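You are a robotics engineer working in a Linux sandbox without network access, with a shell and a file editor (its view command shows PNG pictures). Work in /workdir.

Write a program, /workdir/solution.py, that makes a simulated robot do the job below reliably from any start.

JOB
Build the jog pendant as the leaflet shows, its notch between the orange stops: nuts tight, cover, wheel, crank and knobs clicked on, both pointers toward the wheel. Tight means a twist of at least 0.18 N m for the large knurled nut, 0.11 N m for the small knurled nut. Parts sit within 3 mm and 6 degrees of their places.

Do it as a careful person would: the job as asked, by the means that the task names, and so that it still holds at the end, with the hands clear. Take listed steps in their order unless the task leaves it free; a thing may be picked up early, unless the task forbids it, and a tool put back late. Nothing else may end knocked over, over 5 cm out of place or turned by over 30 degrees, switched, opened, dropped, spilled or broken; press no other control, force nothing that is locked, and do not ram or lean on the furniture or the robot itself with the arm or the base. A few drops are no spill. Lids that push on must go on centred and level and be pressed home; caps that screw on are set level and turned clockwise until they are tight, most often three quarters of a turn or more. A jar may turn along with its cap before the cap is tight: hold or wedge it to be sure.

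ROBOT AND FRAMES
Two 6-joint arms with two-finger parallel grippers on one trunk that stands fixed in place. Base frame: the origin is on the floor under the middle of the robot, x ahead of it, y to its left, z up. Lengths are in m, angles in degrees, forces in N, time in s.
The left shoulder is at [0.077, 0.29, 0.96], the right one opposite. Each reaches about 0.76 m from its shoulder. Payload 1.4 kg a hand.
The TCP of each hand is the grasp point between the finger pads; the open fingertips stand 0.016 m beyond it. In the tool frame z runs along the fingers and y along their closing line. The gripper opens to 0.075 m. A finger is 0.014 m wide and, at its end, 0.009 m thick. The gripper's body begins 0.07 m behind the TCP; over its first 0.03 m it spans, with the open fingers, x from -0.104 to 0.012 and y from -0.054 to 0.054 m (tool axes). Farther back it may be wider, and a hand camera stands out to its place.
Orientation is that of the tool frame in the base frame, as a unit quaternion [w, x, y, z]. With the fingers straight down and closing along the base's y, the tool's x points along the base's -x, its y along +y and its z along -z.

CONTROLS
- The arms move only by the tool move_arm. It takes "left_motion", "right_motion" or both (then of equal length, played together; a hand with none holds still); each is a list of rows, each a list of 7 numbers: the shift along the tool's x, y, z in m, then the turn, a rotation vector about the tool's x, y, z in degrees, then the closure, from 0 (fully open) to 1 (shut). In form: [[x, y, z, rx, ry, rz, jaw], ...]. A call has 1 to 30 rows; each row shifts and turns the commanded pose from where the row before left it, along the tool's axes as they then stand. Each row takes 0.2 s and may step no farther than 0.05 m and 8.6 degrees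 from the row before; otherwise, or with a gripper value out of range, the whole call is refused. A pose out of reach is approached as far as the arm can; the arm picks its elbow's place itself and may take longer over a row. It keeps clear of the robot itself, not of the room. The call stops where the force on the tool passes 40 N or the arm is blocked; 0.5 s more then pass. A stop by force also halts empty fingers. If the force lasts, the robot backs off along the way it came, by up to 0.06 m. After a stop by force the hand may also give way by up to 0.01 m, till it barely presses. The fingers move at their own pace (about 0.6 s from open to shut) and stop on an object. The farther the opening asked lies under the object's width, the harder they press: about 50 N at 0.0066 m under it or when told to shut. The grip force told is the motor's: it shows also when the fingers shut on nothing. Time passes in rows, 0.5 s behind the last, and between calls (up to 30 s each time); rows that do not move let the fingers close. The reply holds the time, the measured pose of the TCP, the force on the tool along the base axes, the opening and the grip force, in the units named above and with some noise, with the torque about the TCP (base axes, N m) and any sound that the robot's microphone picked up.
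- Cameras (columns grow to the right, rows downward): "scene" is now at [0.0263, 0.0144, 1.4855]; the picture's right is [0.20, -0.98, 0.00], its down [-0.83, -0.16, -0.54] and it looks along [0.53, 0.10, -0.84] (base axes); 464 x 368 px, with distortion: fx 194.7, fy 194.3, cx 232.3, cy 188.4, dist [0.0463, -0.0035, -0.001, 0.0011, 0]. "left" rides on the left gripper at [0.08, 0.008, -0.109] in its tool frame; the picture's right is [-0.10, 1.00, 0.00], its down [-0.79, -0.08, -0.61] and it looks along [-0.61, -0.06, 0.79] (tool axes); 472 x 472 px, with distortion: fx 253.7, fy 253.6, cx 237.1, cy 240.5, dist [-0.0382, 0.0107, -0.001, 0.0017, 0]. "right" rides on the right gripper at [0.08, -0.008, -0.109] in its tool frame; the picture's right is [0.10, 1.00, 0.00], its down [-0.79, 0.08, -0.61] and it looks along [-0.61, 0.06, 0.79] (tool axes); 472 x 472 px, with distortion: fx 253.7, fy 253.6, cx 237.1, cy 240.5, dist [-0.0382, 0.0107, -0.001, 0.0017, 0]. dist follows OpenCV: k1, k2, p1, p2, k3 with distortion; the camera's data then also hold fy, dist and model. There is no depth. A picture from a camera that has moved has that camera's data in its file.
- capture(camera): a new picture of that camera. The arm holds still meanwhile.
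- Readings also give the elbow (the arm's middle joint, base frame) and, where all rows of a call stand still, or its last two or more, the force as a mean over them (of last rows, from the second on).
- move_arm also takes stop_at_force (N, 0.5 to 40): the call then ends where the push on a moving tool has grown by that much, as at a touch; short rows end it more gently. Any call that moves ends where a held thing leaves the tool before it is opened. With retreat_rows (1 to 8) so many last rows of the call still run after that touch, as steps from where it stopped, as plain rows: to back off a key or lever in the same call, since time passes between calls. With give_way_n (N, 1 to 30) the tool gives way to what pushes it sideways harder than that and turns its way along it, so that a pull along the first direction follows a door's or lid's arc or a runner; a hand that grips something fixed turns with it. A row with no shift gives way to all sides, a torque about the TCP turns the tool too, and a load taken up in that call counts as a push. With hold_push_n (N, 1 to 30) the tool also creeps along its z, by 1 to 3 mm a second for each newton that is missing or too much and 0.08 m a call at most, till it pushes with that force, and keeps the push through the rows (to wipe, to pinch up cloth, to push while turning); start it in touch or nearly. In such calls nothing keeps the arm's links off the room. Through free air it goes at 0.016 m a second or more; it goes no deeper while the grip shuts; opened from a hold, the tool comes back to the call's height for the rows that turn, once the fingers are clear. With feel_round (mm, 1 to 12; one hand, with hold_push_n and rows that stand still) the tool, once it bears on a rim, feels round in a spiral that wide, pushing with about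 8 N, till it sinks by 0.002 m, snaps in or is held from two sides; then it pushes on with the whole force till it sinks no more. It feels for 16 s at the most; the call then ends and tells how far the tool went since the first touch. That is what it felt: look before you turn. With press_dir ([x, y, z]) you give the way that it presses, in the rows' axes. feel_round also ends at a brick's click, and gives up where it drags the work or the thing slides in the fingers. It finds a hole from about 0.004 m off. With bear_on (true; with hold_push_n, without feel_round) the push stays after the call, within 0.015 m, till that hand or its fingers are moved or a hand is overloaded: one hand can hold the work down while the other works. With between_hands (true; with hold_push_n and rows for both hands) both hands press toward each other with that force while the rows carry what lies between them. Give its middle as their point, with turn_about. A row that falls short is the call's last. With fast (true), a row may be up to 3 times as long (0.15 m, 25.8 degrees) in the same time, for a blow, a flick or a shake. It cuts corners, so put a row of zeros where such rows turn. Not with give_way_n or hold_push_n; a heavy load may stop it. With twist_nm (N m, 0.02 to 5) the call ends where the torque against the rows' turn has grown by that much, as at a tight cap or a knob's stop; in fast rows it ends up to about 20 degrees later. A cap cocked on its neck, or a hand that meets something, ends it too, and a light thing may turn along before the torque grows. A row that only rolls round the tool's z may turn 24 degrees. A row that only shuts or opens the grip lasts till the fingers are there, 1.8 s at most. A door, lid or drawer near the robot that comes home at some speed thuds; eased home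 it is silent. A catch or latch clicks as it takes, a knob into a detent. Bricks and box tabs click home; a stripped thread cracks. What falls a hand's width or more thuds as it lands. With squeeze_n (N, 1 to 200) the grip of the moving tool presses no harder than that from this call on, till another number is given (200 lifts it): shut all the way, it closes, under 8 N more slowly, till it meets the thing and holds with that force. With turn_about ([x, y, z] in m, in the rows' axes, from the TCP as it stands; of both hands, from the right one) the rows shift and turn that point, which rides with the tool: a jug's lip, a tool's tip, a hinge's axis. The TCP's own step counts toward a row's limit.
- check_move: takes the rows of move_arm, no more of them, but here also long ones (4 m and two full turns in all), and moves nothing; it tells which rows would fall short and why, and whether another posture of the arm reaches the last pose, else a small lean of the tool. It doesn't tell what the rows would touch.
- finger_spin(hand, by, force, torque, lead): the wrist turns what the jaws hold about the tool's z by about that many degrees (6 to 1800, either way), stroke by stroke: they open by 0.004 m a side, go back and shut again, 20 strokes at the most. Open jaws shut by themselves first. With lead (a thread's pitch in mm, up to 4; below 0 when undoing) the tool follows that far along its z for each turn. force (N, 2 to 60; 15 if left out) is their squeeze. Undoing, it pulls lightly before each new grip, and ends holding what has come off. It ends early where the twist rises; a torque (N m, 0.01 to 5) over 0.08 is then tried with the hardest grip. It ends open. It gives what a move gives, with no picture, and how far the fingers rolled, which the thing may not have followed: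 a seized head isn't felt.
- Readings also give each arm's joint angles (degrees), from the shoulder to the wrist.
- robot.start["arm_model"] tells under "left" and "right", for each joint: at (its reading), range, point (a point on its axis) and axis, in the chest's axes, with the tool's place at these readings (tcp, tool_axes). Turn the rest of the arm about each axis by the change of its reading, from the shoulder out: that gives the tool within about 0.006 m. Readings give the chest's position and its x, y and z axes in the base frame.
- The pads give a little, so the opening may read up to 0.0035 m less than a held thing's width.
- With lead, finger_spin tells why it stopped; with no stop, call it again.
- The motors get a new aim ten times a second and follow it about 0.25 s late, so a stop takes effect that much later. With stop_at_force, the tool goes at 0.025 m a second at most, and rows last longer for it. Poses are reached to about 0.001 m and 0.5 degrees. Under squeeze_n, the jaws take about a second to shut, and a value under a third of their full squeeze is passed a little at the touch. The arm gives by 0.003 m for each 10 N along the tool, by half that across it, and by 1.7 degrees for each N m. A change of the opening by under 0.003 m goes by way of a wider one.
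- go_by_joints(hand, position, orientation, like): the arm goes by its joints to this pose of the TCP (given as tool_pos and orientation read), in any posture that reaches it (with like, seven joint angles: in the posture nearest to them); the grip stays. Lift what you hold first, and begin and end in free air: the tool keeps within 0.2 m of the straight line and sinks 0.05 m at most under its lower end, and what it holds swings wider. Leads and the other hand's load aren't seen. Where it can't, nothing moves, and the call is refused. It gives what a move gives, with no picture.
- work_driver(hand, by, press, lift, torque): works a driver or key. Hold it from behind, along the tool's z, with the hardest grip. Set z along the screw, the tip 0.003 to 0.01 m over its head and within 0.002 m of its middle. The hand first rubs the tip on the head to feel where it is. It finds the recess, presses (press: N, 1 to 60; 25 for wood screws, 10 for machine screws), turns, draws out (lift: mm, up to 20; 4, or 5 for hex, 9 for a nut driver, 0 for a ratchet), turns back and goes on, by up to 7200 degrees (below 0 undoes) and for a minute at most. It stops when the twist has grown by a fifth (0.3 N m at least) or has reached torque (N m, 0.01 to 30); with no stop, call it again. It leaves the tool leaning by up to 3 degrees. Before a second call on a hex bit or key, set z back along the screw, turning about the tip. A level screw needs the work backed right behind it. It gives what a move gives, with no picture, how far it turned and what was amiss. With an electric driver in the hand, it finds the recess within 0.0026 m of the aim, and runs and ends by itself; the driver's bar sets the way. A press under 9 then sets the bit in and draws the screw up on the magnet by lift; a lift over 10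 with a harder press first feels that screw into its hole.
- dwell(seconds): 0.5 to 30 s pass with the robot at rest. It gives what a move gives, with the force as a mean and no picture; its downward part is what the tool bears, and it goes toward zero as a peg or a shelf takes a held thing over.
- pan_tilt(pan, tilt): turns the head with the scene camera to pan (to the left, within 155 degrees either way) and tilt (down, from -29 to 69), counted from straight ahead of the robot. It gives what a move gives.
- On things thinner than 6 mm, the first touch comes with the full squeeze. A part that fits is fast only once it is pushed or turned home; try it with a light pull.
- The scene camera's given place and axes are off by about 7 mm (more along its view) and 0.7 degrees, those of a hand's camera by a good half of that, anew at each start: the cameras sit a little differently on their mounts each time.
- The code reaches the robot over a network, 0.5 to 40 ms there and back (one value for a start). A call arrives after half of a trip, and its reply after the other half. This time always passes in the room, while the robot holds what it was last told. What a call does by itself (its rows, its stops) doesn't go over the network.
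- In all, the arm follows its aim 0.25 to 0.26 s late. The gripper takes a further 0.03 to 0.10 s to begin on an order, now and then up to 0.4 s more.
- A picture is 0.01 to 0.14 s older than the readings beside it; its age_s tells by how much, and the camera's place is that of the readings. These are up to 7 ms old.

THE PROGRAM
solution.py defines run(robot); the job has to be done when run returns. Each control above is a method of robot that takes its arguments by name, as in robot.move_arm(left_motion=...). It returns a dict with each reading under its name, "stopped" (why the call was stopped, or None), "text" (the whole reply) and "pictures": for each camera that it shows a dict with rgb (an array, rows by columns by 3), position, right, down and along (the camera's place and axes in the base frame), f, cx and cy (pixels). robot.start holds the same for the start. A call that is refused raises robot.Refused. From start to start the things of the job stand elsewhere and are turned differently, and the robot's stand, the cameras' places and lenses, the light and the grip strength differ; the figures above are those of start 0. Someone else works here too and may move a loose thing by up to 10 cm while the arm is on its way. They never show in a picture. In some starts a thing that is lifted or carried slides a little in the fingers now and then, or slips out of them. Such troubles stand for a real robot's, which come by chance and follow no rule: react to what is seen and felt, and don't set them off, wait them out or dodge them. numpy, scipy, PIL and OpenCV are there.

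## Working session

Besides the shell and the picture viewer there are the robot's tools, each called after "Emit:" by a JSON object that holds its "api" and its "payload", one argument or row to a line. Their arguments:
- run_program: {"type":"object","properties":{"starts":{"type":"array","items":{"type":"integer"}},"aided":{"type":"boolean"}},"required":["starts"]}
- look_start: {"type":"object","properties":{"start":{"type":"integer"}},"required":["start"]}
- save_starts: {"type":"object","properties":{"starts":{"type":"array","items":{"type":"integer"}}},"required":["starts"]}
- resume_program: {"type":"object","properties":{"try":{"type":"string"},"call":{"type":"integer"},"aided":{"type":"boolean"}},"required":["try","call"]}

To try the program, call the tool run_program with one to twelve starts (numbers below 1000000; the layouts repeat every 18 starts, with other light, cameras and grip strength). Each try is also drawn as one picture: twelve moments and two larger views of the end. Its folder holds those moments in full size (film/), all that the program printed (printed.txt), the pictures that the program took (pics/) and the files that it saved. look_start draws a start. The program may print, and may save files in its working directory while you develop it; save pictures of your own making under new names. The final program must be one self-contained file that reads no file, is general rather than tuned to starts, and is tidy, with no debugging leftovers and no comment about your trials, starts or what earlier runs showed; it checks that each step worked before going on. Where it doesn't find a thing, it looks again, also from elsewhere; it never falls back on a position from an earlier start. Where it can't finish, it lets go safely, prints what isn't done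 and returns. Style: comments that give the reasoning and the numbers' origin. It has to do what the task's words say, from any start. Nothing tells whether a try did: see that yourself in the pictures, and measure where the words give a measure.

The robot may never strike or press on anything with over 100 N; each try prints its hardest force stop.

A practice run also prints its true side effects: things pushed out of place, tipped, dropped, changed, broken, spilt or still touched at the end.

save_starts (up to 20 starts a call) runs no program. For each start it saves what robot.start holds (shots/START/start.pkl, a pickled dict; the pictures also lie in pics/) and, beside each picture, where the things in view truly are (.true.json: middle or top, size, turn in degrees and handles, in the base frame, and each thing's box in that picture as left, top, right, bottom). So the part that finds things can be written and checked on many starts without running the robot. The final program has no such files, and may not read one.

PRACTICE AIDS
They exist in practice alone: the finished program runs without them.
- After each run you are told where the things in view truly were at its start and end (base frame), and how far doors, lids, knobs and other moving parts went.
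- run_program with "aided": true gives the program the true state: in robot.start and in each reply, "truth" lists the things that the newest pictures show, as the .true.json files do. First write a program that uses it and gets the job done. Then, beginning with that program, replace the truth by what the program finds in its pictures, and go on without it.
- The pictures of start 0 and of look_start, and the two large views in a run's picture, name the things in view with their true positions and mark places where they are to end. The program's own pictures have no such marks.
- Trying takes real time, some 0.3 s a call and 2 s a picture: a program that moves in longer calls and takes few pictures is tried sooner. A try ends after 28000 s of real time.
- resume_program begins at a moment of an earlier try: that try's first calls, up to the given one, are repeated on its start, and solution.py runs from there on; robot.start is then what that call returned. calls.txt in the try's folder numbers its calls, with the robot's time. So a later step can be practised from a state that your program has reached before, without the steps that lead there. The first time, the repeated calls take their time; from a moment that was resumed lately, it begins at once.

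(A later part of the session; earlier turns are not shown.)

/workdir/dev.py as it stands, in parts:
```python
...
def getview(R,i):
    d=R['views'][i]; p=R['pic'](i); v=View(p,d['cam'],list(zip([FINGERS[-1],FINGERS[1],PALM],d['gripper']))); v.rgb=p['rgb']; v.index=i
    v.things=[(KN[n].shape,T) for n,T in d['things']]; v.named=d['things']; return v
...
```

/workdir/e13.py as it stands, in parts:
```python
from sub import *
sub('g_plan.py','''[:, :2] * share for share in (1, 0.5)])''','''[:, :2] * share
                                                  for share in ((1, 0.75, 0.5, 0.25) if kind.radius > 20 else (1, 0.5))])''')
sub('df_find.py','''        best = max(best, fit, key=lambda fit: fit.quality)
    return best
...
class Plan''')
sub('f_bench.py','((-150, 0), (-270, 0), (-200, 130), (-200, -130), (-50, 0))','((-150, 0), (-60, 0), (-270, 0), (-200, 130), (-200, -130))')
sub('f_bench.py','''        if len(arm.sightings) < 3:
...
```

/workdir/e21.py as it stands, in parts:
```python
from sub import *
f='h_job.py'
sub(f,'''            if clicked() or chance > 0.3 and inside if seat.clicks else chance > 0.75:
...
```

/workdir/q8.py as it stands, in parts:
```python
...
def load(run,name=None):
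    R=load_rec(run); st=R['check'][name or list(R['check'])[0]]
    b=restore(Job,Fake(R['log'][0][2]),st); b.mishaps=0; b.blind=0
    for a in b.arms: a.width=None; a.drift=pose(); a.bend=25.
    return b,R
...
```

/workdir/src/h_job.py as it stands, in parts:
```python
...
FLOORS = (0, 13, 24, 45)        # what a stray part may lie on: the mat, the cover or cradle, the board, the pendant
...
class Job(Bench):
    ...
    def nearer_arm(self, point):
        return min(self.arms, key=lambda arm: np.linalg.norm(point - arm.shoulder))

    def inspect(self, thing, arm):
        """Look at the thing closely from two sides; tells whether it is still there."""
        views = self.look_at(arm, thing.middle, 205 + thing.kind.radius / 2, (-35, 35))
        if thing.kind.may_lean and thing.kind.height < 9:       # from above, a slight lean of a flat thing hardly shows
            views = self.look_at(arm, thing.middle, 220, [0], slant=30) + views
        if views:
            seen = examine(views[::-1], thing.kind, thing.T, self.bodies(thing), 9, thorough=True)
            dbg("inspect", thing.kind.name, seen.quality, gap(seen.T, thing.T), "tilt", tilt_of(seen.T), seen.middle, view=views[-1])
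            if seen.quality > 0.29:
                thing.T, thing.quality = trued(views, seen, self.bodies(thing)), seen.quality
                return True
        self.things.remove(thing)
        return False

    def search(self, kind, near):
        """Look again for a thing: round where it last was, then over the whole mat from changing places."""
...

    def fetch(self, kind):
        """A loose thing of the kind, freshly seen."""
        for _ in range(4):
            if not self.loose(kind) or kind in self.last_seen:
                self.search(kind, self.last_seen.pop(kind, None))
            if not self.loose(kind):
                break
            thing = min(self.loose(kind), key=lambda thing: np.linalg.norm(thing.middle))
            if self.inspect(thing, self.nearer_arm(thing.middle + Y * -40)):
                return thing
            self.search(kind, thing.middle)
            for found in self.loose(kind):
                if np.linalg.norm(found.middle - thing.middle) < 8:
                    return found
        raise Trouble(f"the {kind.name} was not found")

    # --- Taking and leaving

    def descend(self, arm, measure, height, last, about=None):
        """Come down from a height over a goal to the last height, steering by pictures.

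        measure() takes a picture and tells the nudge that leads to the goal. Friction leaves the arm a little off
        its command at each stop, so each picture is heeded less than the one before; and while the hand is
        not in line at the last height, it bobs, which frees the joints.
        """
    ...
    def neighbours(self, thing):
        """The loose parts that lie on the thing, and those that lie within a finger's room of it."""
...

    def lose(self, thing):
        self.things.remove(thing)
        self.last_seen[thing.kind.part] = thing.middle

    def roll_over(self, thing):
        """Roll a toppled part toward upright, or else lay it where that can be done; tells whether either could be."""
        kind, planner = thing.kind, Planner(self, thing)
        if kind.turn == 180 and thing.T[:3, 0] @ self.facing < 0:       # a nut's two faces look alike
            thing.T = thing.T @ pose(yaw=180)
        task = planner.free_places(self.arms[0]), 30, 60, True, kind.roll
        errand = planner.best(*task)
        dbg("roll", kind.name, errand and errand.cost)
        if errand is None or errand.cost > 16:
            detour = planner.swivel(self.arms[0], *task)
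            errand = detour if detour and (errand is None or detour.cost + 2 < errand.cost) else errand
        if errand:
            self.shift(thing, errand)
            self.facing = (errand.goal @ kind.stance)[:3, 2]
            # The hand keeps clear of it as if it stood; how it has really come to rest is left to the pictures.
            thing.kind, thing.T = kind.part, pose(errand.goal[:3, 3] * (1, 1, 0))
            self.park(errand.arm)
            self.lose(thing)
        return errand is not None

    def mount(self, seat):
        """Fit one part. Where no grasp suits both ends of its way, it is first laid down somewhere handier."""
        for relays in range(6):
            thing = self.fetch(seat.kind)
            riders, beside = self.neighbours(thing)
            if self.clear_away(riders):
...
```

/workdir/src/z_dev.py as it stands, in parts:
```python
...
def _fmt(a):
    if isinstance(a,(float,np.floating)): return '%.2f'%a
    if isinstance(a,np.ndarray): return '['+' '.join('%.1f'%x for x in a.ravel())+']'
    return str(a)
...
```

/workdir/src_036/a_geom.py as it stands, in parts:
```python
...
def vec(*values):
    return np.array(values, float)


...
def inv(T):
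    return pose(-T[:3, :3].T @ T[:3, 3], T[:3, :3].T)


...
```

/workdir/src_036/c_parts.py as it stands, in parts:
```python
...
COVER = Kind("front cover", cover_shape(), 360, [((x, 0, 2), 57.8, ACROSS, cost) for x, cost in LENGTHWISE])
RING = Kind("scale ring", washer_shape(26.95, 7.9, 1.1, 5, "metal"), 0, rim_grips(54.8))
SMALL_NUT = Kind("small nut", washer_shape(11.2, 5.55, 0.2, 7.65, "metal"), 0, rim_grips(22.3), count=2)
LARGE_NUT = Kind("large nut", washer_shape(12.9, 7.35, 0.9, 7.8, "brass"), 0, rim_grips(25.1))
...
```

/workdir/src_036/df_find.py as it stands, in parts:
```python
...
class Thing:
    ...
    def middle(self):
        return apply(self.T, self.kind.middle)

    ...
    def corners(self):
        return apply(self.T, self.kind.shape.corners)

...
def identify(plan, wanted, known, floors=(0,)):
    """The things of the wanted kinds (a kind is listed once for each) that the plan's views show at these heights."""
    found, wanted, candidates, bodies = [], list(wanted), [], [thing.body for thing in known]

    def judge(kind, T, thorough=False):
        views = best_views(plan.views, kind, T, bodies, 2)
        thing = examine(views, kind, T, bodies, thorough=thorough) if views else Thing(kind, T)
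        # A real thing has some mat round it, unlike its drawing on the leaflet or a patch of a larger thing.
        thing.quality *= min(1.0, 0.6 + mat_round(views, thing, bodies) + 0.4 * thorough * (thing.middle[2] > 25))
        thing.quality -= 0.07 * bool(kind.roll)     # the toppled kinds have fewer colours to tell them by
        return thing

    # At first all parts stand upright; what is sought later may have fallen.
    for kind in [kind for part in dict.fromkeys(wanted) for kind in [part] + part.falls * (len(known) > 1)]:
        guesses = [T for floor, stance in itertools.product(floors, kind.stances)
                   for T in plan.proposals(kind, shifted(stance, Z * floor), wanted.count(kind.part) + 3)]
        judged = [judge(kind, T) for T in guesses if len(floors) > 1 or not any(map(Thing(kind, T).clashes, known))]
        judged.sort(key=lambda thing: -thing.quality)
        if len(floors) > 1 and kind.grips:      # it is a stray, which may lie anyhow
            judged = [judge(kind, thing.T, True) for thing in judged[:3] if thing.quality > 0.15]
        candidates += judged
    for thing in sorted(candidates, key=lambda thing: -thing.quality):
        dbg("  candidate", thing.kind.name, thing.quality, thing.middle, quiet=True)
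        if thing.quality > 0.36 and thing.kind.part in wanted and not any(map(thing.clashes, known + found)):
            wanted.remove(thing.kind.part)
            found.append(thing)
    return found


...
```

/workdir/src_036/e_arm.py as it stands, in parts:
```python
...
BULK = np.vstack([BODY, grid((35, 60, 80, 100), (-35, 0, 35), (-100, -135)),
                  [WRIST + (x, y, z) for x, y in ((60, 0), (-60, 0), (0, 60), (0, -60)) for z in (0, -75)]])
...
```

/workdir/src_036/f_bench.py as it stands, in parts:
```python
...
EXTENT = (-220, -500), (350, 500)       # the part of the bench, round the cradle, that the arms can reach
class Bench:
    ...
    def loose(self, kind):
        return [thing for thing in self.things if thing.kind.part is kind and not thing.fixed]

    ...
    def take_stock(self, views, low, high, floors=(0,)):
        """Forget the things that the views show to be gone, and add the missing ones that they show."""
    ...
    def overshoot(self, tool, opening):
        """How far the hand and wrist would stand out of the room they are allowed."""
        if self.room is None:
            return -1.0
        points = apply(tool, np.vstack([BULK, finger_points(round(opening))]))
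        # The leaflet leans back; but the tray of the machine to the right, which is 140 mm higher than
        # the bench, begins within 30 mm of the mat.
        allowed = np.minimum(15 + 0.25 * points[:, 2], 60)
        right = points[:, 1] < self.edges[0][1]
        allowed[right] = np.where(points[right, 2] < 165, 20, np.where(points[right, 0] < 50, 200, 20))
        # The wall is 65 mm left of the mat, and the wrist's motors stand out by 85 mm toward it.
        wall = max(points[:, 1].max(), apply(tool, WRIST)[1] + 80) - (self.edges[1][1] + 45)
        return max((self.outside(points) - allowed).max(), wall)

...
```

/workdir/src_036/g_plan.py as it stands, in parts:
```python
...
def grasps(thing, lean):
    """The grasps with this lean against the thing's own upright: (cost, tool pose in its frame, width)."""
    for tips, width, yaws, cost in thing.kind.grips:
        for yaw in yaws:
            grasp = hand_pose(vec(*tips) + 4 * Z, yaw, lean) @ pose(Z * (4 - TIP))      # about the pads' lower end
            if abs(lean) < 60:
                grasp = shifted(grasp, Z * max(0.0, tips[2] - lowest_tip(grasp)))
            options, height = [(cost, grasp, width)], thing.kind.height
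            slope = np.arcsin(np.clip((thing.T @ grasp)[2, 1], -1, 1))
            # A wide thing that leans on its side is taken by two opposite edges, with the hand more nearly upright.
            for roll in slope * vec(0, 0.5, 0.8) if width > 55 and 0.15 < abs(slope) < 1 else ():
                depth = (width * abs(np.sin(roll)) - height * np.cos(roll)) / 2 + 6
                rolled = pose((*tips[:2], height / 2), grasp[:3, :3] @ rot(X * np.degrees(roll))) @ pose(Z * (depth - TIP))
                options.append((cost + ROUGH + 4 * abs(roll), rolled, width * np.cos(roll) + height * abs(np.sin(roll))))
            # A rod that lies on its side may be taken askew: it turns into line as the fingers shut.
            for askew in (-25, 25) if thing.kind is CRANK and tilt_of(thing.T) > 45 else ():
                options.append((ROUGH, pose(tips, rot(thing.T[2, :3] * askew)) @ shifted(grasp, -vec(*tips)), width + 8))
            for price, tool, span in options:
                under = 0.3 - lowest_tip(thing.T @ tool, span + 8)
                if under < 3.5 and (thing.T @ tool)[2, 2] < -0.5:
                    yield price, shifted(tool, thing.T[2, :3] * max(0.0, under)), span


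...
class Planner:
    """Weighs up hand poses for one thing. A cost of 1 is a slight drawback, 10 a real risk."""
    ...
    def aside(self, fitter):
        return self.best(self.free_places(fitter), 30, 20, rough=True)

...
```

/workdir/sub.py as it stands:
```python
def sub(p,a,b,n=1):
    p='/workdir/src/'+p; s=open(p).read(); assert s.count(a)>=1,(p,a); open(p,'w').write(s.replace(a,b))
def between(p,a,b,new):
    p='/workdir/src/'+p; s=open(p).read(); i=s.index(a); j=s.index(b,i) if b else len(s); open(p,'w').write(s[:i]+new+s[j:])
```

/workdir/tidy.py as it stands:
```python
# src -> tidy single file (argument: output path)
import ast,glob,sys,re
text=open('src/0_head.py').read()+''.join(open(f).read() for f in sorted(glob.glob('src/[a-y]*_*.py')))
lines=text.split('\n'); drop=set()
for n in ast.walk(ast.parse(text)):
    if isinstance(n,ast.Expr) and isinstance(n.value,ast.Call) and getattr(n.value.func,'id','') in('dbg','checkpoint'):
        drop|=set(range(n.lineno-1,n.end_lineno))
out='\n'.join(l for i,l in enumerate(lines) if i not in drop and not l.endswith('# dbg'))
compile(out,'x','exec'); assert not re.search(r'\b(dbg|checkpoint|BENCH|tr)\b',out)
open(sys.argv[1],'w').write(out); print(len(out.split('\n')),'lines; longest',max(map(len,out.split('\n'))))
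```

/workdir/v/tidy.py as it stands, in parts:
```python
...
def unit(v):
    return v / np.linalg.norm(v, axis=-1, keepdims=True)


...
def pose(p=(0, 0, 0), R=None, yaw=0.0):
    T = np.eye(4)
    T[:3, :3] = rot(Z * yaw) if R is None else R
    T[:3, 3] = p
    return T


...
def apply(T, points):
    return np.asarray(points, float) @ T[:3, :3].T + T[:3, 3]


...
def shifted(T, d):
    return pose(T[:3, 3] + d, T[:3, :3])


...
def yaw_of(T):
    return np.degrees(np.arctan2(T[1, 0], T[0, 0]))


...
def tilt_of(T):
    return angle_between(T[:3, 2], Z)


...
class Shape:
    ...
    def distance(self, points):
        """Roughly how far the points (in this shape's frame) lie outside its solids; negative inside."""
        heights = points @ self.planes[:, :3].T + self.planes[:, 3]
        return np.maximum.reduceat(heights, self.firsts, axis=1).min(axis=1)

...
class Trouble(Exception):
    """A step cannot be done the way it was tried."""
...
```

View /workdir/v/a.png

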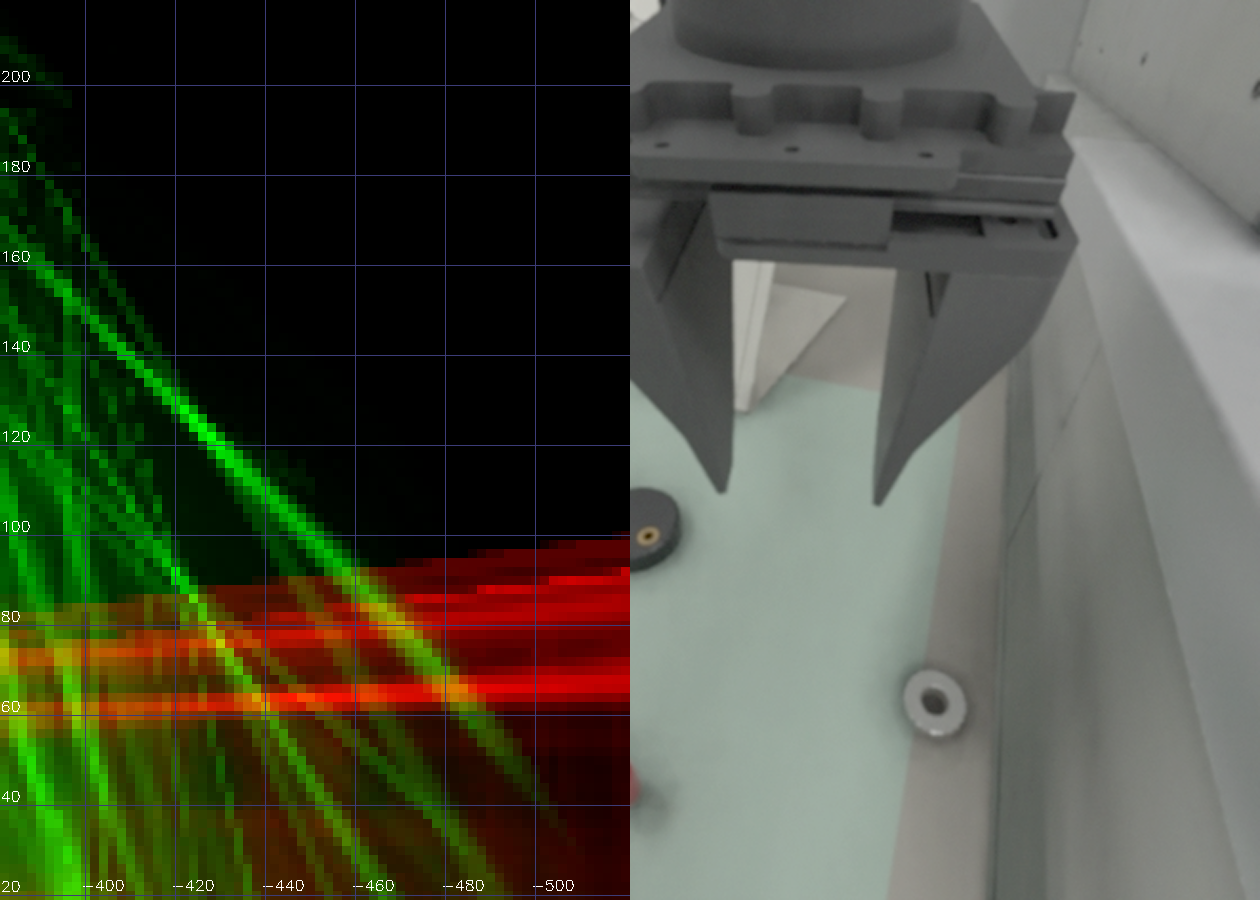

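```bash
cd /workdir && cat > e22.py <<'E'
from sub import *
f='h_job.py'
sub(f,'''        self.things.remove(thing)
        return False

    def search''','''        self.lose(thing)
        return False

    def lose(self, thing):
        self.things.remove(thing)
        self.last_seen[thing.kind.part] = thing.middle

    def search''')
sub(f,'''    def lose(self, thing):
        self.things.remove(thing)
        self.last_seen[thing.kind.part] = thing.middle

    def roll_over''','''    def roll_over''')
between(f,'''    def fetch(self, kind):''','''    # --- Taking and leaving''','''    def search_all(self):
        while self.last_seen:
            self.search(*self.last_seen.popitem())

    def fetch(self, kind):
        """A loose thing of the kind, freshly seen. All that has gone astray is sought first: it may lie on this one."""
        for _ in range(4):
            if not self.loose(kind):
                self.last_seen.setdefault(kind, None)
            self.search_all()
            if not self.loose(kind):
                break
            thing = min(self.loose(kind), key=lambda thing: np.linalg.norm(thing.middle))
            if self.inspect(thing, self.nearer_arm(thing.middle + Y * -40)):
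                return thing
            self.search_all()
            for found in self.loose(kind):
                if np.linalg.norm(found.middle - thing.middle) < 8:
                    return found
        raise Trouble(f"the {kind.name} was not found")

''')
sub('f_bench.py','''        # The leaflet leans back; but the tray of the machine to the right, which is 140 mm higher than
        # the bench, begins within 30 mm of the mat.
''','''        # The leaflet leans back; but the tray of the machine to the right, which is 125 mm higher than
        # the bench, begins 56 mm from the mat, and the machine itself rises behind its far part.
''')
sub('f_bench.py','''np.where(points[right, 2] < 165, 20, np.where(points[right, 0] < 50, 200, 20))''','''np.where((points[right, 2] > 165) & (points[right, 0] < 50), 200, 37)''')
sub('g_plan.py','''            options, height = [(cost, grasp, width)], thing.kind.height
''','''            options, height = [(cost, grasp, width)], thing.kind.height
            # Leaning so far, the camera tells a nut's distance to only 4 mm. Fingers that fall short would squeeze
            # it away toward the bench's edge, so they rather reach too far.
            if lean >= 35 and thing.kind in (SMALL_NUT, LARGE_NUT):
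                options = [(cost + 4, shifted(grasp, 1.5 * unit(grasp[:3, 2] * (1, 1, 0))), width)]
''')
sub('df_find.py','''        return thing

    # At first all parts stand upright''','''        return thing

    def upheld(thing):
        """Only against something tall can a thing lean steeply; else it is a drawing on the sloping leaflet."""
        skin = apply(thing.T, thing.kind.skin)
        return not thing.kind.may_lean or tilt_of(thing.T) < 33 or any(
            other.kind.shape.distance(apply(inv(other.T), skin)).min() < 5 for other in known if other.corners[:, 2].max() > 20)

    # At first all parts stand upright''')
sub('df_find.py','''        judged.sort(key=lambda thing: -thing.quality)
''','''        judged = sorted(filter(upheld, judged), key=lambda thing: -thing.quality)
''')
sub('df_find.py','''        candidates += judged
''','''        candidates += filter(upheld, judged)
''')
E
python3 e22.py; grep -n "inspect(\|last_seen" src/*.py | cut -c1-150; cat > q54.py <<'E'
from q8 import *
np.set_printoptions(precision=1,suppress=True,linewidth=200)
g=identify.__globals__; g['dbg']=lambda *a,**k:print(*[_fmt(x) for x in a]) if 'cand' not in a[0] or a[2]>.3 else None
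j,R=load('037_start47','gland on')
for t in j.loose(RING): j.things.remove(t)
for ids in ((234,),(234,235,237)):
    j.take_stock([getview(R,i) for i in ids],vec(-104,-170)-170,vec(-104,-170)+170)
    for t in j.loose(RING): print(t.middle,tilt_of(t.T),j.neighbours(j.loose(COVER)[0])[0]); j.things.remove(t)
j,R=load('037_start47','cover on')
for fl in ((0,),FLOORS):
    j.take_stock([getview(R,i) for i in range(256,268)],*EXTENT,fl)
    for t in j.loose(RING):
        print(t.middle,tilt_of(t.T)); p=Planner(j,t); e=p.aside(j.arms[0]); print(e and (e.cost,180-tilt_of(e.grasp))); j.things.remove(t)
j,R=load('037_start46','near nut tight'); nut=j.loose(SMALL_NUT)[0]
for p in ((59,-344),(62,-360),(70,-377),(-2,-335),(150,-350)):
    nut.T=pose((*p,0)); P=Planner(j,nut); e=P.aside(j.arms[0]); print(p,e and (e.arm.side,e.cost,'lean',180-tilt_of(e.grasp),'yaw',yaw_of(e.grasp@pose(yaw=180)),j.overshoot(nut.T@e.grasp,e.opening),apply(nut.T@e.grasp,BULK)[:,1].min()))
E
./build.sh t_job.py; time python3 q54.py
```

```text
src/h_job.py:157:        self.last_seen = {}     # for each kind, where one was lost sight of
src/h_job.py:183:    def inspect(self, thing, arm):
src/h_job.py:199:        self.last_seen[thing.kind.part] = thing.middle
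src/h_job.py:218:        while self.last_seen:
src/h_job.py:219:            self.search(*self.last_seen.popitem())
src/h_job.py:225:                self.last_seen.setdefault(kind, None)
src/h_job.py:230:            if self.inspect(thing, self.nearer_arm(thing.middle + Y * -40)):
src/h_job.py:558:            if not self.inspect(thing, self.nearer_arm(thing.middle)):
src/z_dev.py:47:        bench={k:v for k,v in b.__dict__.items() if k not in('link','arms','things','cradle','seated','last_goal','shunned','nuts','la
src/z_dev.py:53:    N0=st['n']; b=cls.__new__(cls); b.link=Link(robot); b.link.state={**st['state'],**b.link.state}; b.__dict__.update(st['bench']); b
Traceback (most recent call last):
  File "/workdir/q54.py", line 7, in <module>
    j.take_stock([getview(R,i) for i in ids],vec(-104,-170)-170,vec(-104,-170)+170)
    ~~~~~~~~~~~~^^^^^^^^^^^^^^^^^^^^^^^^^^^^^^^^^^^^^^^^^^^^^^^^^^^^^^^^^^^^^^^^^^^
  File "<string>", line 166, in take_stock
  File "<string>", line 328, in identify
  File "/workdir/q54.py", line 3, in <lambda>
    g=identify.__globals__; g['dbg']=lambda *a,**k:print(*[_fmt(x) for x in a]) if 'cand' not in a[0] or a[2]>.3 else None
                                                           ^^^^
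NameError: name '_fmt' is not defined

real	0m2.833s
user	0m2.850s
sys	0m0.170s
```

```bash
cd /workdir && sed -i 's/^from q8 import \*/from q8 import *\nfrom q8 import _fmt/' q54.py; time python3 q54.py
```

```text
  candidate scale ring 0.72 [-83.0 -138.7 18.4]
found  ring 0.72 | missing
[ -83.  -138.7   18.4] 0.9688931739165815 [<dev.Thing object at 0x7f5d56ac2350>]
  candidate scale ring 0.70 [-82.9 -138.8 17.5]
found  ring 0.70 | missing
[ -82.9 -138.8   17.5] 2.78133225292156 [<dev.Thing object at 0x7f5d56ac18d0>]
  candidate scale ring 0.35 [218.8 -230.6 18.8]
found | missing scale ring
  candidate scale ring 0.54 [-40.9 -4.7 63.0]
found  ring 0.54 | missing
[-40.9  -4.7  63. ] 29.282764289285442
(np.float64(1.069520693032085), np.float64(10.0))
(59, -344) ('right', np.float64(4.47157399490832), 'lean', np.float64(0.0), 'yaw', np.float64(15.000000000000005), np.float64(0.5), np.float64(-403.68930843036946))
(62, -360) ('right', np.float64(12.831260449871683), 'lean', np.float64(30.0), 'yaw', np.float64(-90.0), np.float64(8.0), np.float64(-408.41664199358166))
(70, -377) ('right', np.float64(28.806269134625108), 'lean', np.float64(50.0), 'yaw', np.float64(-75.00000000000001), np.float64(5.5), np.float64(-395.3599951844161))
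(-2, -335) ('right', np.float64(0.9961661898360531), 'lean', np.float64(0.0), 'yaw', np.float64(7.016709298534876e-15), np.float64(-4.5), np.float64(-400.0))
(150, -350) ('right', np.float64(13.552497434584412), 'lean', np.float64(45.0), 'yaw', np.float64(-45.0), np.float64(0.5), np.float64(-399.5944263558534))
real	1m27.255s
user	1m26.986s
sys	0m0.444s
```

```bash
cd /workdir && cat > e23.py <<'E'
from sub import *
between('df_find.py','''    def upheld(thing):''','''    # At first all parts stand upright''','''    def upheld(thing):
        """What leans steeply on nothing is a drawing on the sloping leaflet. At first no prop is known yet."""
        skin, props = apply(thing.T, thing.kind.skin), [other for other in known if other.corners[:, 2].max() > thing.middle[2] - 4]
        return not thing.kind.may_lean or tilt_of(thing.T) < (20 if len(known) > 1 else 33) or \\
            any(other.kind.shape.distance(apply(inv(other.T), skin)).min() < 6 for other in props)

''')
E
python3 e23.py; ./build.sh t_job.py; sed -i '/^j,R=load(.037_start46/,$d' q54.py; cat >> q54.py <<'E'
j,R=load('037_start47','gland on')
for t in j.loose(RING): j.things.remove(t)
j.take_stock([getview(R,i) for i in (221,222,223)],vec(-104,-170)-170,vec(-104,-170)+170); print([tilt_of(t.T) for t in j.loose(RING)])
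E
python3 q54.py; for s in 42 43 44 45; do echo "== $s"; grep -E "pulled|TROUBLE|heard: pop|stroke (19|27).* True" runs/037_start$s/log.txt | cut -c1-110; done
```

```text
  candidate scale ring 0.72 [-83.0 -138.7 18.4]
found  ring 0.72 | missing
[ -83.  -138.7   18.4] 0.9688931739165815 [<dev.Thing object at 0x7f237514e3c0>]
  candidate scale ring 0.70 [-82.9 -138.8 17.5]
found  ring 0.70 | missing
[ -82.9 -138.8   17.5] 2.78133225292156 [<dev.Thing object at 0x7f237514d940>]
found | missing scale ring
  candidate scale ring 0.54 [-40.9 -4.7 63.0]
found  ring 0.54 | missing
[-40.9  -4.7  63. ] 29.282764289285442
(np.float64(1.069520693032085), np.float64(10.0))
  candidate scale ring 0.55 [-104.1 -170.8 13.3]
  candidate scale ring 0.55 [-104.4 -170.4 13.8]
found  ring 0.55 | missing
[np.float64(24.099923908168616)]
== 42
 758 1233s stroke 27 2.72 twist 0.01 [0.3 0.0 -0.5] 22.40 True 
 768 1248s stroke 19 25.38 twist -0.02 [-0.3 -0.5 -0.5] 21.70 True 
 906 1480s stroke 27 5.40 twist -0.03 [-0.9 -0.5 -0.7] 22.50 True 
 915 1496s stroke 19 30.73 twist -0.05 [0.3 -0.5 0.6] 21.80 True 
1077 1781s stroke 27 54.39 twist 0.00 [0.5 0.0 -0.5] 25.70 True 
1098 1808s pulled 10.50 0.48 
1117 1834s pulled 3.50 0.57 
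1140 1865s pulled 0.50 0.49 
== 43
 700 1104s stroke 27 3.00 twist -0.01 [0.3 -0.4 -0.5] 21.70 True 
 707 1113s stroke 19 3.71 twist -0.01 [0.0 -0.7 0.1] 21.70 True 
 864 1374s stroke 27 3.44 twist 0.02 [1.0 -0.5 0.1] 21.70 True 
 874 1386s stroke 19 5.46 twist -0.01 [-0.1 0.5 -0.3] 21.90 True 
1047 1691s stroke 27 16.96 twist -0.09 [1.0 -0.6 0.6] 24.30 True 
1056 1702s TROUBLE the fingers did not get the large nut
1087 1741s pulled 9.00 0.59 
1105 1763s pulled 7.00 0.48 
1121 1785s pulled 7.00 0.48 
1321 2076s TROUBLE the knob is no longer where it was
== 44
  92  157s TROUBLE the left arm was stopped: stopped in row 6 (left hand): the held thing left the tool; the c
 321  550s TROUBLE the encoder is no longer where it was
 650 1056s TROUBLE the right arm was stopped: out of reach
 877 1410s stroke 27 17.64 twist 0.00 [-0.4 0.5 -0.6] 22.00 True 
 887 1427s stroke 19 21.15 twist 0.01 [-2.1 0.2 0.0] 22.00 True 
1073 1738s stroke 27 31.33 twist 0.00 [0.2 0.4 0.8] 21.90 True 
1083 1758s stroke 19 36.17 twist 0.03 [1.4 0.2 0.3] 22.00 True 
1233 2023s stroke 27 44.69 twist -0.02 [-0.1 -0.3 -0.5] 24.60 True 
1257 2053s pulled 1.50 0.51 
1281 2084s pulled -2.00 0.47 
1301 2110s pulled -3.00 0.41 
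== 45
 108  215s TROUBLE the back shell is no longer where it was
 728 1190s TROUBLE the fingers are not round the small nut
 862 1425s stroke 27 19.83 twist 0.00 [-0.7 0.9 -0.6] 21.70 True 
 869 1436s stroke 19 19.55 twist -0.07 [1.0 -2.6 -1.3] 22.00 True 
1025 1713s stroke 27 1.87 twist 0.01 [-0.2 0.4 0.2] 22.70 True 
1032 1726s stroke 19 26.77 twist 0.00 [0.1 -0.4 0.3] 21.70 True 
1187 1998s stroke 27 16.33 twist -0.06 [-1.1 2.0 -2.2] 24.90 True 
1215 2037s pulled -3.00 0.43 
1224 2050s pulled 25.50 0.49 
1233 2063s pulled 21.00 0.60 
```

```bash
cd /workdir && ls && wc -l solution.py src/*.py && python3 tidy.py /tmp/tidy_check.py && python3 undef.py /tmp/tidy_check.py | head -20 && wc /tmp/tidy_check.py && cat build.sh && cat t_job.py
```

```text
__pycache__
_state.py
build.sh
cmp.py
colours.pkl
cradle_fit.pkl
cradles.pkl
dev.py
e1.py
e10.py
e11.py
e12.py
e13.py
e14.py
e15.py
e16.py
e17.py
e18.py
e19.py
e2.py
e20.py
e21.py
e22.py
e23.py
e3.py
e4.py
e5.py
e6.py
e7.py
e8.py
e9.py
ed1.py
ed2.py
ed3.py
ed4.py
ed5.py
ev
landings.pkl
lay.py
layouts.py
leaf.py
lg
lib0.py
m_board.py
m_board2.py
m_cradle.py
m_cradle2.py
m_cradle3.py
m_cradle4.py
m_finger.py
m_right.py
m_shell.py
m_shell2.py
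m_small.py
meas.py
mounts.pkl
mounts2.pkl
o1.txt
o2.txt
parts_data.py
pics
q1.py
q10.py
q11.py
q12.py
q13.py
q14.py
q15.py
q16.py
q17.py
q17a.txt
q17b.txt
q18.py
q19.py
q2.py
q20.py
q21.py
q22.py
q23.py
q24.py
q25.py
q26.py
q27.py
q28.py
q29.py
q3.py
q30.py
q31.py
q32.py
q33.py
q34.py
q35.py
q36.py
q37.py
q38.py
q39.py
q4.py
q40.py
q41.py
q42.py
q43.py
q44.py
q45.py
q46.py
q5.py
q50.py
q51.py
q52.py
q53.py
q54.py
q6.py
q7.py
q8.py
q9.py
q9a.txt
q9b.txt
rd.py
rec.py
resume.py
rj.py
runs
sheet.py
shots
show.py
smoke.py
smoke2.py
smoke3.py
solution.py
src
src_027
src_028
src_029
src_029a
src_030
src_034
src_036
start0
sub.py
t.py
t_arm.py
t_arm2.py
t_bias.py
t_collect.py
t_dims.py
t_dither.py
t_drop.py
t_exp.py
t_find.py
t_inj.py
t_job.py
t_lag.py
t_mat.py
t_model.py
t_nut.py
t_ortho.py
t_plan.py
t_probe.py
t_roll.py
t_size.py
t_survey.py
t_tb.py
t_tune.py
t_wall.py
tidy.py
undef.py
v
vis0.py
z.py
zp.py
zz.py
  2891 solution.py
     9 src/0_head.py
   100 src/a_geom.py
   140 src/b_shape.py
   285 src/c_parts.py
   234 src/d_view.py
   379 src/df_find.py
   350 src/e_arm.py
   262 src/f_bench.py
   182 src/g_plan.py
   885 src/h_job.py
    72 src/z_dev.py
  5789 total
2795 lines; longest 132
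unused local angle tube
unused local section cradle_shape
unused local sx cradle_shape
unused local sy cradle_shape
unused local y cradle_shape
unused local side tone
unused local own locate
unused local spreads find_cradle
unused local yaw find_cradle
unused local d genexpr
unused local spots best_views
unused local judge identify
unused local spots eyelet_turn
unused local side finger_points
unused local nearer measure_mount
unused local aim find_cradle
unused local x find_cradle
unused local y find_cradle
unused local level travel
unused local inward travel
  2794  18764 143915 /tmp/tidy_check.py
#!/bin/bash
cd /workdir; (cat src/[a-y]*_*.py src/z_dev.py; cat "$@") > solution.py; python3 -m py_compile solution.py
_run=run
def run(robot): dev_run(robot,_run)
```

Emit:
{"api": "run_program", "payload": {
  "starts": [64,65,48,49,50,51],
  "aided": false
}}

```text
start 64: the program ran to its end; ended at 2538 s after 1577 calls; force stops 0; side effects: none; picture: runs/038_start64/film.png
truly, at the start (base frame, m): back shell middle [0.415, 0.293, 0.749], turned -83.0 degrees; circuit board middle [0.569, 0.403, 0.749], turned -173.0 degrees; round encoder middle [0.588, 0.211, 0.763], turned 67.0 degrees; rotary switch middle [0.613, 0.285, 0.76], turned -8.0 degrees; rotary switch middle [0.542, 0.548, 0.76], turned -55.0 degrees; cable gland middle [0.422, 0.491, 0.747], turned -48.0 degrees; scale ring middle [0.381, 0.079, 0.756], turned -111.0 degrees; front cover middle [0.412, 0.063, 0.746], turned -94.0 degrees; large knurled nut middle [0.442, -0.041, 0.744], turned -103.0 degrees; hand wheel middle [0.557, -0.041, 0.747], turned -116.0 degrees; crank handle middle [0.459, -0.101, 0.753], turned -172.0 degrees; small knurled nut middle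 [0.448, -0.153, 0.744], turned -81.0 degrees; small knurled nut middle [0.51, -0.165, 0.744], turned 50.0 degrees; selector knob middle [0.606, 0.122, 0.748], turned -71.0 degrees; selector knob middle [0.54, 0.098, 0.748], turned -84.0 degrees; step knob middle [0.402, -0.559, 1.001], turned to -0.0 degrees (shut 0.0, open -90.0)
truly, at the end (base frame, m): back shell middle [0.451, 0.179, 0.763], turned -90.0 degrees; cable gland middle [0.362, 0.179, 0.765], turned -90.0 degrees; scale ring middle [0.497, 0.179, 0.788], turned 151.0 degrees; front cover middle [0.451, 0.179, 0.779], turned -90.0 degrees; hand wheel middle [0.497, 0.179, 0.807], turned -89.0 degrees; crank handle middle [0.497, 0.164, 0.819], turned -142.0 degrees; small knurled nut middle [0.407, 0.18, 0.789], turned -17.0 degrees; small knurled nut middle [0.441, 0.18, 0.789], turned 140.0 degrees; selector knob middle [0.441, 0.18, 0.801], turned -92.0 degrees; selector knob middle [0.407, 0.18, 0.801], turned -90.0 degrees; step knob middle [0.402, -0.559, 1.001], turned to -0.0 degrees (shut 0.0, open -90.0); axis knob middle [0.431, -0.556, 1.03], turned to -0.0 degrees (shut 0.0, open -135.0); board rest middle [0.425, 0.39, 0.748], turned -90.0 degrees; handwheel pendant middle [0.46, -0.568, 1.022], turned -94.0 degrees; assembly cradle middle [0.45, 0.18, 0.752], turned -90.0 degrees; crank block middle [0.38, -0.11, 0.747], turned -90.0 degrees
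truly, parts that move: step knob turns from 0 (shut) to -90 (open) degrees: -0 at the start, -0 to -0 on the way, -0 at the end; axis knob turns from 0 (shut) to -135 (open) degrees: -0 at the start, -0 to -0 on the way, -0 at the end
Mishap: the right arm was stopped: out of reach.
Mishap: the knob is no longer where it was.
The pendant is built.
real 2414 cpu 418

start 65: the program ran to its end; ended at 2415 s after 1509 calls; force stops 0; side effects: none; picture: runs/038_start65/film.png
truly, at the start (base frame, m): back shell middle [0.362, 0.299, 0.749], turned 109.0 degrees; circuit board middle [0.425, 0.492, 0.758], turned -20.0 degrees; rotary switch middle [0.556, 0.261, 0.76], turned -143.0 degrees; rotary switch middle [0.331, 0.512, 0.76], turned 135.0 degrees; cable gland middle [0.477, 0.558, 0.747], turned 137.0 degrees; scale ring middle [0.296, 0.01, 0.753], turned 31.0 degrees; front cover middle [0.359, 0.051, 0.746], turned -85.0 degrees; large knurled nut middle [0.389, -0.028, 0.744], turned -118.0 degrees; hand wheel middle [0.579, 0.083, 0.747], turned -91.0 degrees; crank handle middle [0.501, -0.148, 0.753], turned -95.0 degrees; small knurled nut middle [0.439, -0.038, 0.744], turned -97.0 degrees; small knurled nut middle [0.45, -0.12, 0.744], turned -96.0 degrees; selector knob middle [0.505, 0.078, 0.748], turned 39.0 degrees; selector knob middle [0.538, -0.019, 0.748], turned -100.0 degrees; handwheel pendant middle [0.41, -0.568, 1.022], turned -94.0 degrees; assembly cradle middle [0.4, 0.18, 0.752], turned -90.0 degrees
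truly, at the end (base frame, m): back shell middle [0.4, 0.18, 0.763], turned -90.0 degrees; cable gland middle [0.311, 0.18, 0.765], turned -90.0 degrees; scale ring middle [0.446, 0.179, 0.788], turned 66.0 degrees; front cover middle [0.4, 0.18, 0.779], turned -90.0 degrees; hand wheel middle [0.446, 0.18, 0.807], turned -90.0 degrees; crank handle middle [0.446, 0.165, 0.819], turned -51.0 degrees; small knurled nut middle [0.356, 0.18, 0.789], turned -87.0 degrees; small knurled nut middle [0.39, 0.18, 0.789], turned -47.0 degrees; selector knob middle [0.356, 0.18, 0.801], turned -88.0 degrees; selector knob middle [0.39, 0.18, 0.801], turned -90.0 degrees; board rest middle [0.379, 0.405, 0.748], turned -93.0 degrees; assembly cradle middle [0.4, 0.18, 0.752], turned -90.0 degrees; crank block middle [0.33, -0.11, 0.747], turned -90.0 degrees; pendant cord middle [0.539, -0.437, 1.065]; ring peg middle [0.335, -0.025, 0.748], turned -90.0 degrees
Mishap: the fingers are not round the encoder.
Mishap: the left arm was stopped: stopped in row 6 (left hand): the held thing left the tool; the commanded pose is now the measured one.
The pendant is built.
real 2267 cpu 400

start 48: the program ran to its end; ended at 2139 s after 1331 calls; force stops 0; side effects: none; picture: runs/038_start48/film.png
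truly, at the start (base frame, m): back shell middle [0.371, 0.2, 0.749], turned -91.0 degrees; circuit board middle [0.548, 0.205, 0.749], turned 166.0 degrees; round encoder middle [0.421, 0.367, 0.763], turned 21.0 degrees; rotary switch middle [0.478, 0.268, 0.76], turned -140.0 degrees; rotary switch middle [0.332, 0.394, 0.76], turned 36.0 degrees; cable gland middle [0.436, 0.432, 0.747], turned -123.0 degrees; scale ring middle [0.378, -0.133, 0.749], turned -138.0 degrees; front cover middle [0.372, -0.044, 0.746], turned -89.0 degrees; large knurled nut middle [0.406, -0.151, 0.744], turned -104.0 degrees; hand wheel middle [0.551, -0.137, 0.747], turned -102.0 degrees; crank handle middle [0.382, -0.212, 0.753], turned -153.0 degrees; small knurled nut middle [0.5, -0.206, 0.744], turned -95.0 degrees; small knurled nut middle [0.435, -0.236, 0.744], turned -58.0 degrees; selector knob middle [0.562, -0.016, 0.748], turned 140.0 degrees; selector knob middle [0.473, -0.147, 0.748], turned -74.0 degrees; assembly cradle middle [0.4, 0.08, 0.752], turned -90.0 degrees
truly, at the end (base frame, m): back shell middle [0.4, 0.08, 0.763], turned -90.0 degrees; cable gland middle [0.311, 0.08, 0.765], turned -90.0 degrees; scale ring middle [0.446, 0.08, 0.788], turned -175.0 degrees; front cover middle [0.4, 0.08, 0.779], turned -90.0 degrees; large knurled nut middle [0.446, 0.08, 0.795], turned -112.0 degrees; hand wheel middle [0.446, 0.08, 0.807], turned -88.0 degrees; crank handle middle [0.447, 0.065, 0.819], turned -122.0 degrees; small knurled nut middle [0.356, 0.08, 0.789], turned -101.0 degrees; small knurled nut middle [0.39, 0.08, 0.789], turned -27.0 degrees; selector knob middle [0.356, 0.08, 0.801], turned -90.0 degrees; selector knob middle [0.39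, 0.08, 0.801], turned -90.0 degrees; crank block middle [0.33, -0.21, 0.747], turned -90.0 degrees; board rest middle [0.375, 0.29, 0.748], turned -90.0 degrees; ring peg middle [0.335, -0.125, 0.748], turned -90.0 degrees; assembly cradle middle [0.4, 0.08, 0.752], turned -90.0 degrees; pendant cord middle [0.539, -0.537, 1.065]
The pendant is built.
real 2125 cpu 342

start 49: the program ran to its end; ended at 2285 s after 1481 calls; force stops 0; side effects: none; picture: runs/038_start49/film.png
truly, at the start (base frame, m): back shell middle [0.404, 0.132, 0.749], turned -88.0 degrees; circuit board middle [0.346, 0.212, 0.763], turned -96.0 degrees; round encoder middle [0.454, 0.346, 0.763], turned 45.0 degrees; rotary switch middle [0.327, 0.306, 0.76], turned -71.0 degrees; rotary switch middle [0.525, 0.102, 0.76], turned -176.0 degrees; cable gland middle [0.467, 0.221, 0.747], turned 0.0 degrees; scale ring middle [0.537, -0.252, 0.743], turned 91.0 degrees; front cover middle [0.405, -0.097, 0.746], turned -86.0 degrees; large knurled nut middle [0.41, -0.164, 0.744], turned -94.0 degrees; hand wheel middle [0.472, -0.173, 0.747], turned -79.0 degrees; crank handle middle [0.39, -0.206, 0.753], turned 53.0 degrees; small knurled nut middle [0.38, -0.279, 0.744], turned -67.0 degrees; small knurled nut middle [0.439, -0.249, 0.744], turned -55.0 degrees; selector knob middle [0.542, 0.018, 0.748], turned -114.0 degrees; selector knob middle [0.567, -0.079, 0.748], turned -68.0 degrees; ring peg middle [0.335, -0.175, 0.748], turned -90.0 degrees
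truly, at the end (base frame, m): back shell middle [0.4, 0.03, 0.763], turned -90.0 degrees; cable gland middle [0.311, 0.03, 0.765], turned -90.0 degrees; scale ring middle [0.446, 0.032, 0.788], turned 76.0 degrees; front cover middle [0.4, 0.03, 0.779], turned -88.0 degrees; large knurled nut middle [0.446, 0.032, 0.795], turned -103.0 degrees; hand wheel middle [0.446, 0.032, 0.807], turned -89.0 degrees; crank handle middle [0.447, 0.017, 0.819], turned 85.0 degrees; small knurled nut middle [0.39, 0.03, 0.789], turned -82.0 degrees; small knurled nut middle [0.356, 0.028, 0.789], turned 13.0 degrees; selector knob middle [0.356, 0.028, 0.801], turned -86.0 degrees; selector knob middle [0.39, 0.03, 0.801], turned -89.0 degrees; crank block middle [0.33, -0.26, 0.747], turned -90.0 degrees; board rest middle [0.375, 0.24, 0.748], turned -90.0 degrees; ring peg middle [0.335, -0.175, 0.748], turned -90.0 degrees; assembly cradle middle [0.4, 0.03, 0.752], turned -90.0 degrees; axis knob middle [0.381, -0.706, 1.03], turned to -0.0 degrees (shut 0.0, open -135.0)
truly, parts that move: axis knob turns from 0 (shut) to -135 (open) degrees: -0 at the start, -0 to -0 on the way, -0 at the end
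Mishap: the far nut is not down.
Mishap: the far nut is not down.
Mishap: the far nut is not down.
Mishap: the far nut is not down.
The pendant is built.
real 2387 cpu 351

start 50: the program ran to its end; ended at 2473 s after 1508 calls; force stops 0; side effects: none; picture: runs/038_start50/film.png
truly, at the start (base frame, m): back shell middle [0.465, 0.197, 0.749], turned -76.0 degrees; circuit board middle [0.459, 0.359, 0.759], turned 60.0 degrees; round encoder middle [0.622, 0.202, 0.763], turned -93.0 degrees; rotary switch middle [0.354, 0.276, 0.76], turned 119.0 degrees; rotary switch middle [0.428, 0.447, 0.76], turned -77.0 degrees; cable gland middle [0.676, 0.387, 0.747], turned -158.0 degrees; scale ring middle [0.462, -0.144, 0.748], turned 106.0 degrees; front cover middle [0.452, -0.039, 0.746], turned -83.0 degrees; large knurled nut middle [0.491, -0.131, 0.744], turned -95.0 degrees; hand wheel middle [0.607, -0.14, 0.747], turned -130.0 degrees; crank handle middle [0.451, -0.228, 0.753], turned 83.0 degrees; small knurled nut middle [0.544, -0.154, 0.744], turned -115.0 degrees; small knurled nut middle [0.535, -0.211, 0.744], turned -101.0 degrees; selector knob middle [0.604, 0.106, 0.748], turned -66.0 degrees; selector knob middle [0.588, 0.034, 0.748], turned 168.0 degrees; ring peg middle [0.385, -0.125, 0.748], turned -90.0 degrees
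truly, at the end (base frame, m): back shell middle [0.45, 0.08, 0.763], turned -90.0 degrees; cable gland middle [0.361, 0.08, 0.765], turned -90.0 degrees; scale ring middle [0.496, 0.08, 0.788], turned 179.0 degrees; front cover middle [0.45, 0.08, 0.779], turned -90.0 degrees; large knurled nut middle [0.496, 0.08, 0.795], turned -76.0 degrees; hand wheel middle [0.496, 0.08, 0.807], turned -89.0 degrees; crank handle middle [0.497, 0.065, 0.819], turned 113.0 degrees; small knurled nut middle [0.406, 0.08, 0.789], turned -80.0 degrees; small knurled nut middle [0.44, 0.08, 0.789], turned -62.0 degrees; selector knob middle [0.44, 0.08, 0.801], turned -90.0 degrees; selector knob middle [0.406, 0.08, 0.801], turned -90.0 degrees; crank block middle [0.38, -0.21, 0.747], turned -90.0 degrees; board rest middle [0.467, 0.31, 0.748], turned -109.0 degrees; ring peg middle [0.385, -0.125, 0.748], turned -90.0 degrees; assembly cradle middle [0.45, 0.08, 0.752], turned -90.0 degrees; pendant cord middle [0.589, -0.537, 1.065]
Mishap: the rotary switch is no longer where it was.
The pendant is built.
real 2362 cpu 420

start 51: the program ran to its end; ended at 2807 s after 1760 calls; force stops 0; side effects: none; picture: runs/038_start51/film.png
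truly, at the start (base frame, m): back shell middle [0.5, 0.131, 0.749], turned -89.0 degrees; circuit board middle [0.467, 0.199, 0.76], turned -88.0 degrees; round encoder middle [0.636, 0.303, 0.763], turned -81.0 degrees; rotary switch middle [0.572, 0.278, 0.76], turned 106.0 degrees; rotary switch middle [0.471, 0.37, 0.76], turned 114.0 degrees; cable gland middle [0.568, 0.332, 0.747], turned -54.0 degrees; scale ring middle [0.434, -0.263, 0.757], turned -175.0 degrees; front cover middle [0.471, -0.075, 0.746], turned -89.0 degrees; large knurled nut middle [0.503, -0.178, 0.744], turned -88.0 degrees; hand wheel middle [0.637, -0.046, 0.747], turned -97.0 degrees; crank handle middle [0.492, -0.225, 0.753], turned -174.0 degrees; small knurled nut middle [0.63, -0.217, 0.744], turned -127.0 degrees; small knurled nut middle [0.584, -0.245, 0.744], turned -111.0 degrees; selector knob middle [0.568, -0.168, 0.748], turned -63.0 degrees; selector knob middle [0.622, -0.161, 0.748], turned -65.0 degrees; ring peg middle [0.435, -0.175, 0.748], turned -90.0 degrees
truly, at the end (base frame, m): back shell middle [0.501, 0.03, 0.763], turned -90.0 degrees; cable gland middle [0.412, 0.03, 0.765], turned -90.0 degrees; scale ring middle [0.546, 0.028, 0.788], turned -157.0 degrees; front cover middle [0.501, 0.03, 0.779], turned -91.0 degrees; large knurled nut middle [0.547, 0.029, 0.795], turned -147.0 degrees; hand wheel middle [0.547, 0.029, 0.807], turned -91.0 degrees; crank handle middle [0.546, 0.014, 0.819], turned -160.0 degrees; small knurled nut middle [0.457, 0.031, 0.789], turned -92.0 degrees; small knurled nut middle [0.491, 0.03, 0.789], turned -78.0 degrees; selector knob middle [0.457, 0.031, 0.801], turned -91.0 degrees; selector knob middle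 [0.491, 0.03, 0.801], turned -90.0 degrees; crank block middle [0.451, -0.274, 0.747], turned -92.0 degrees; board rest middle [0.474, 0.243, 0.748], turned -88.0 degrees; ring peg middle [0.435, -0.175, 0.748], turned -90.0 degrees; assembly cradle middle [0.5, 0.03, 0.752], turned -90.0 degrees
Mishap: the left arm was stopped: out of reach.
Mishap: a part has sprung off.
Mishap: a part has sprung off.
Mishap: the knob is no longer where it was.
The pendant is built.
real 2833 cpu 494
```

```bash
cd /workdir && grep -n -i -E "mishap|sprung|not down|crack|thud" runs/038_start49/log.txt | head -40; echo; grep -n -i -E "mishap|sprung|not down|crack|thud" runs/038_start51/log.txt | head -40; wc -l runs/038_start49/log.txt runs/038_start51/log.txt
```

```text
1174: 849 1310s TROUBLE the far nut is not down
1214: 885 1363s TROUBLE the far nut is not down
1257: 923 1418s TROUBLE the far nut is not down
1300: 961 1477s TROUBLE the far nut is not down

1006: 708 1110s TROUBLE a part has sprung off
1618:1283 2089s TROUBLE a part has sprung off
  1998 runs/038_start49/log.txt
  2284 runs/038_start51/log.txt
  4282 total
```

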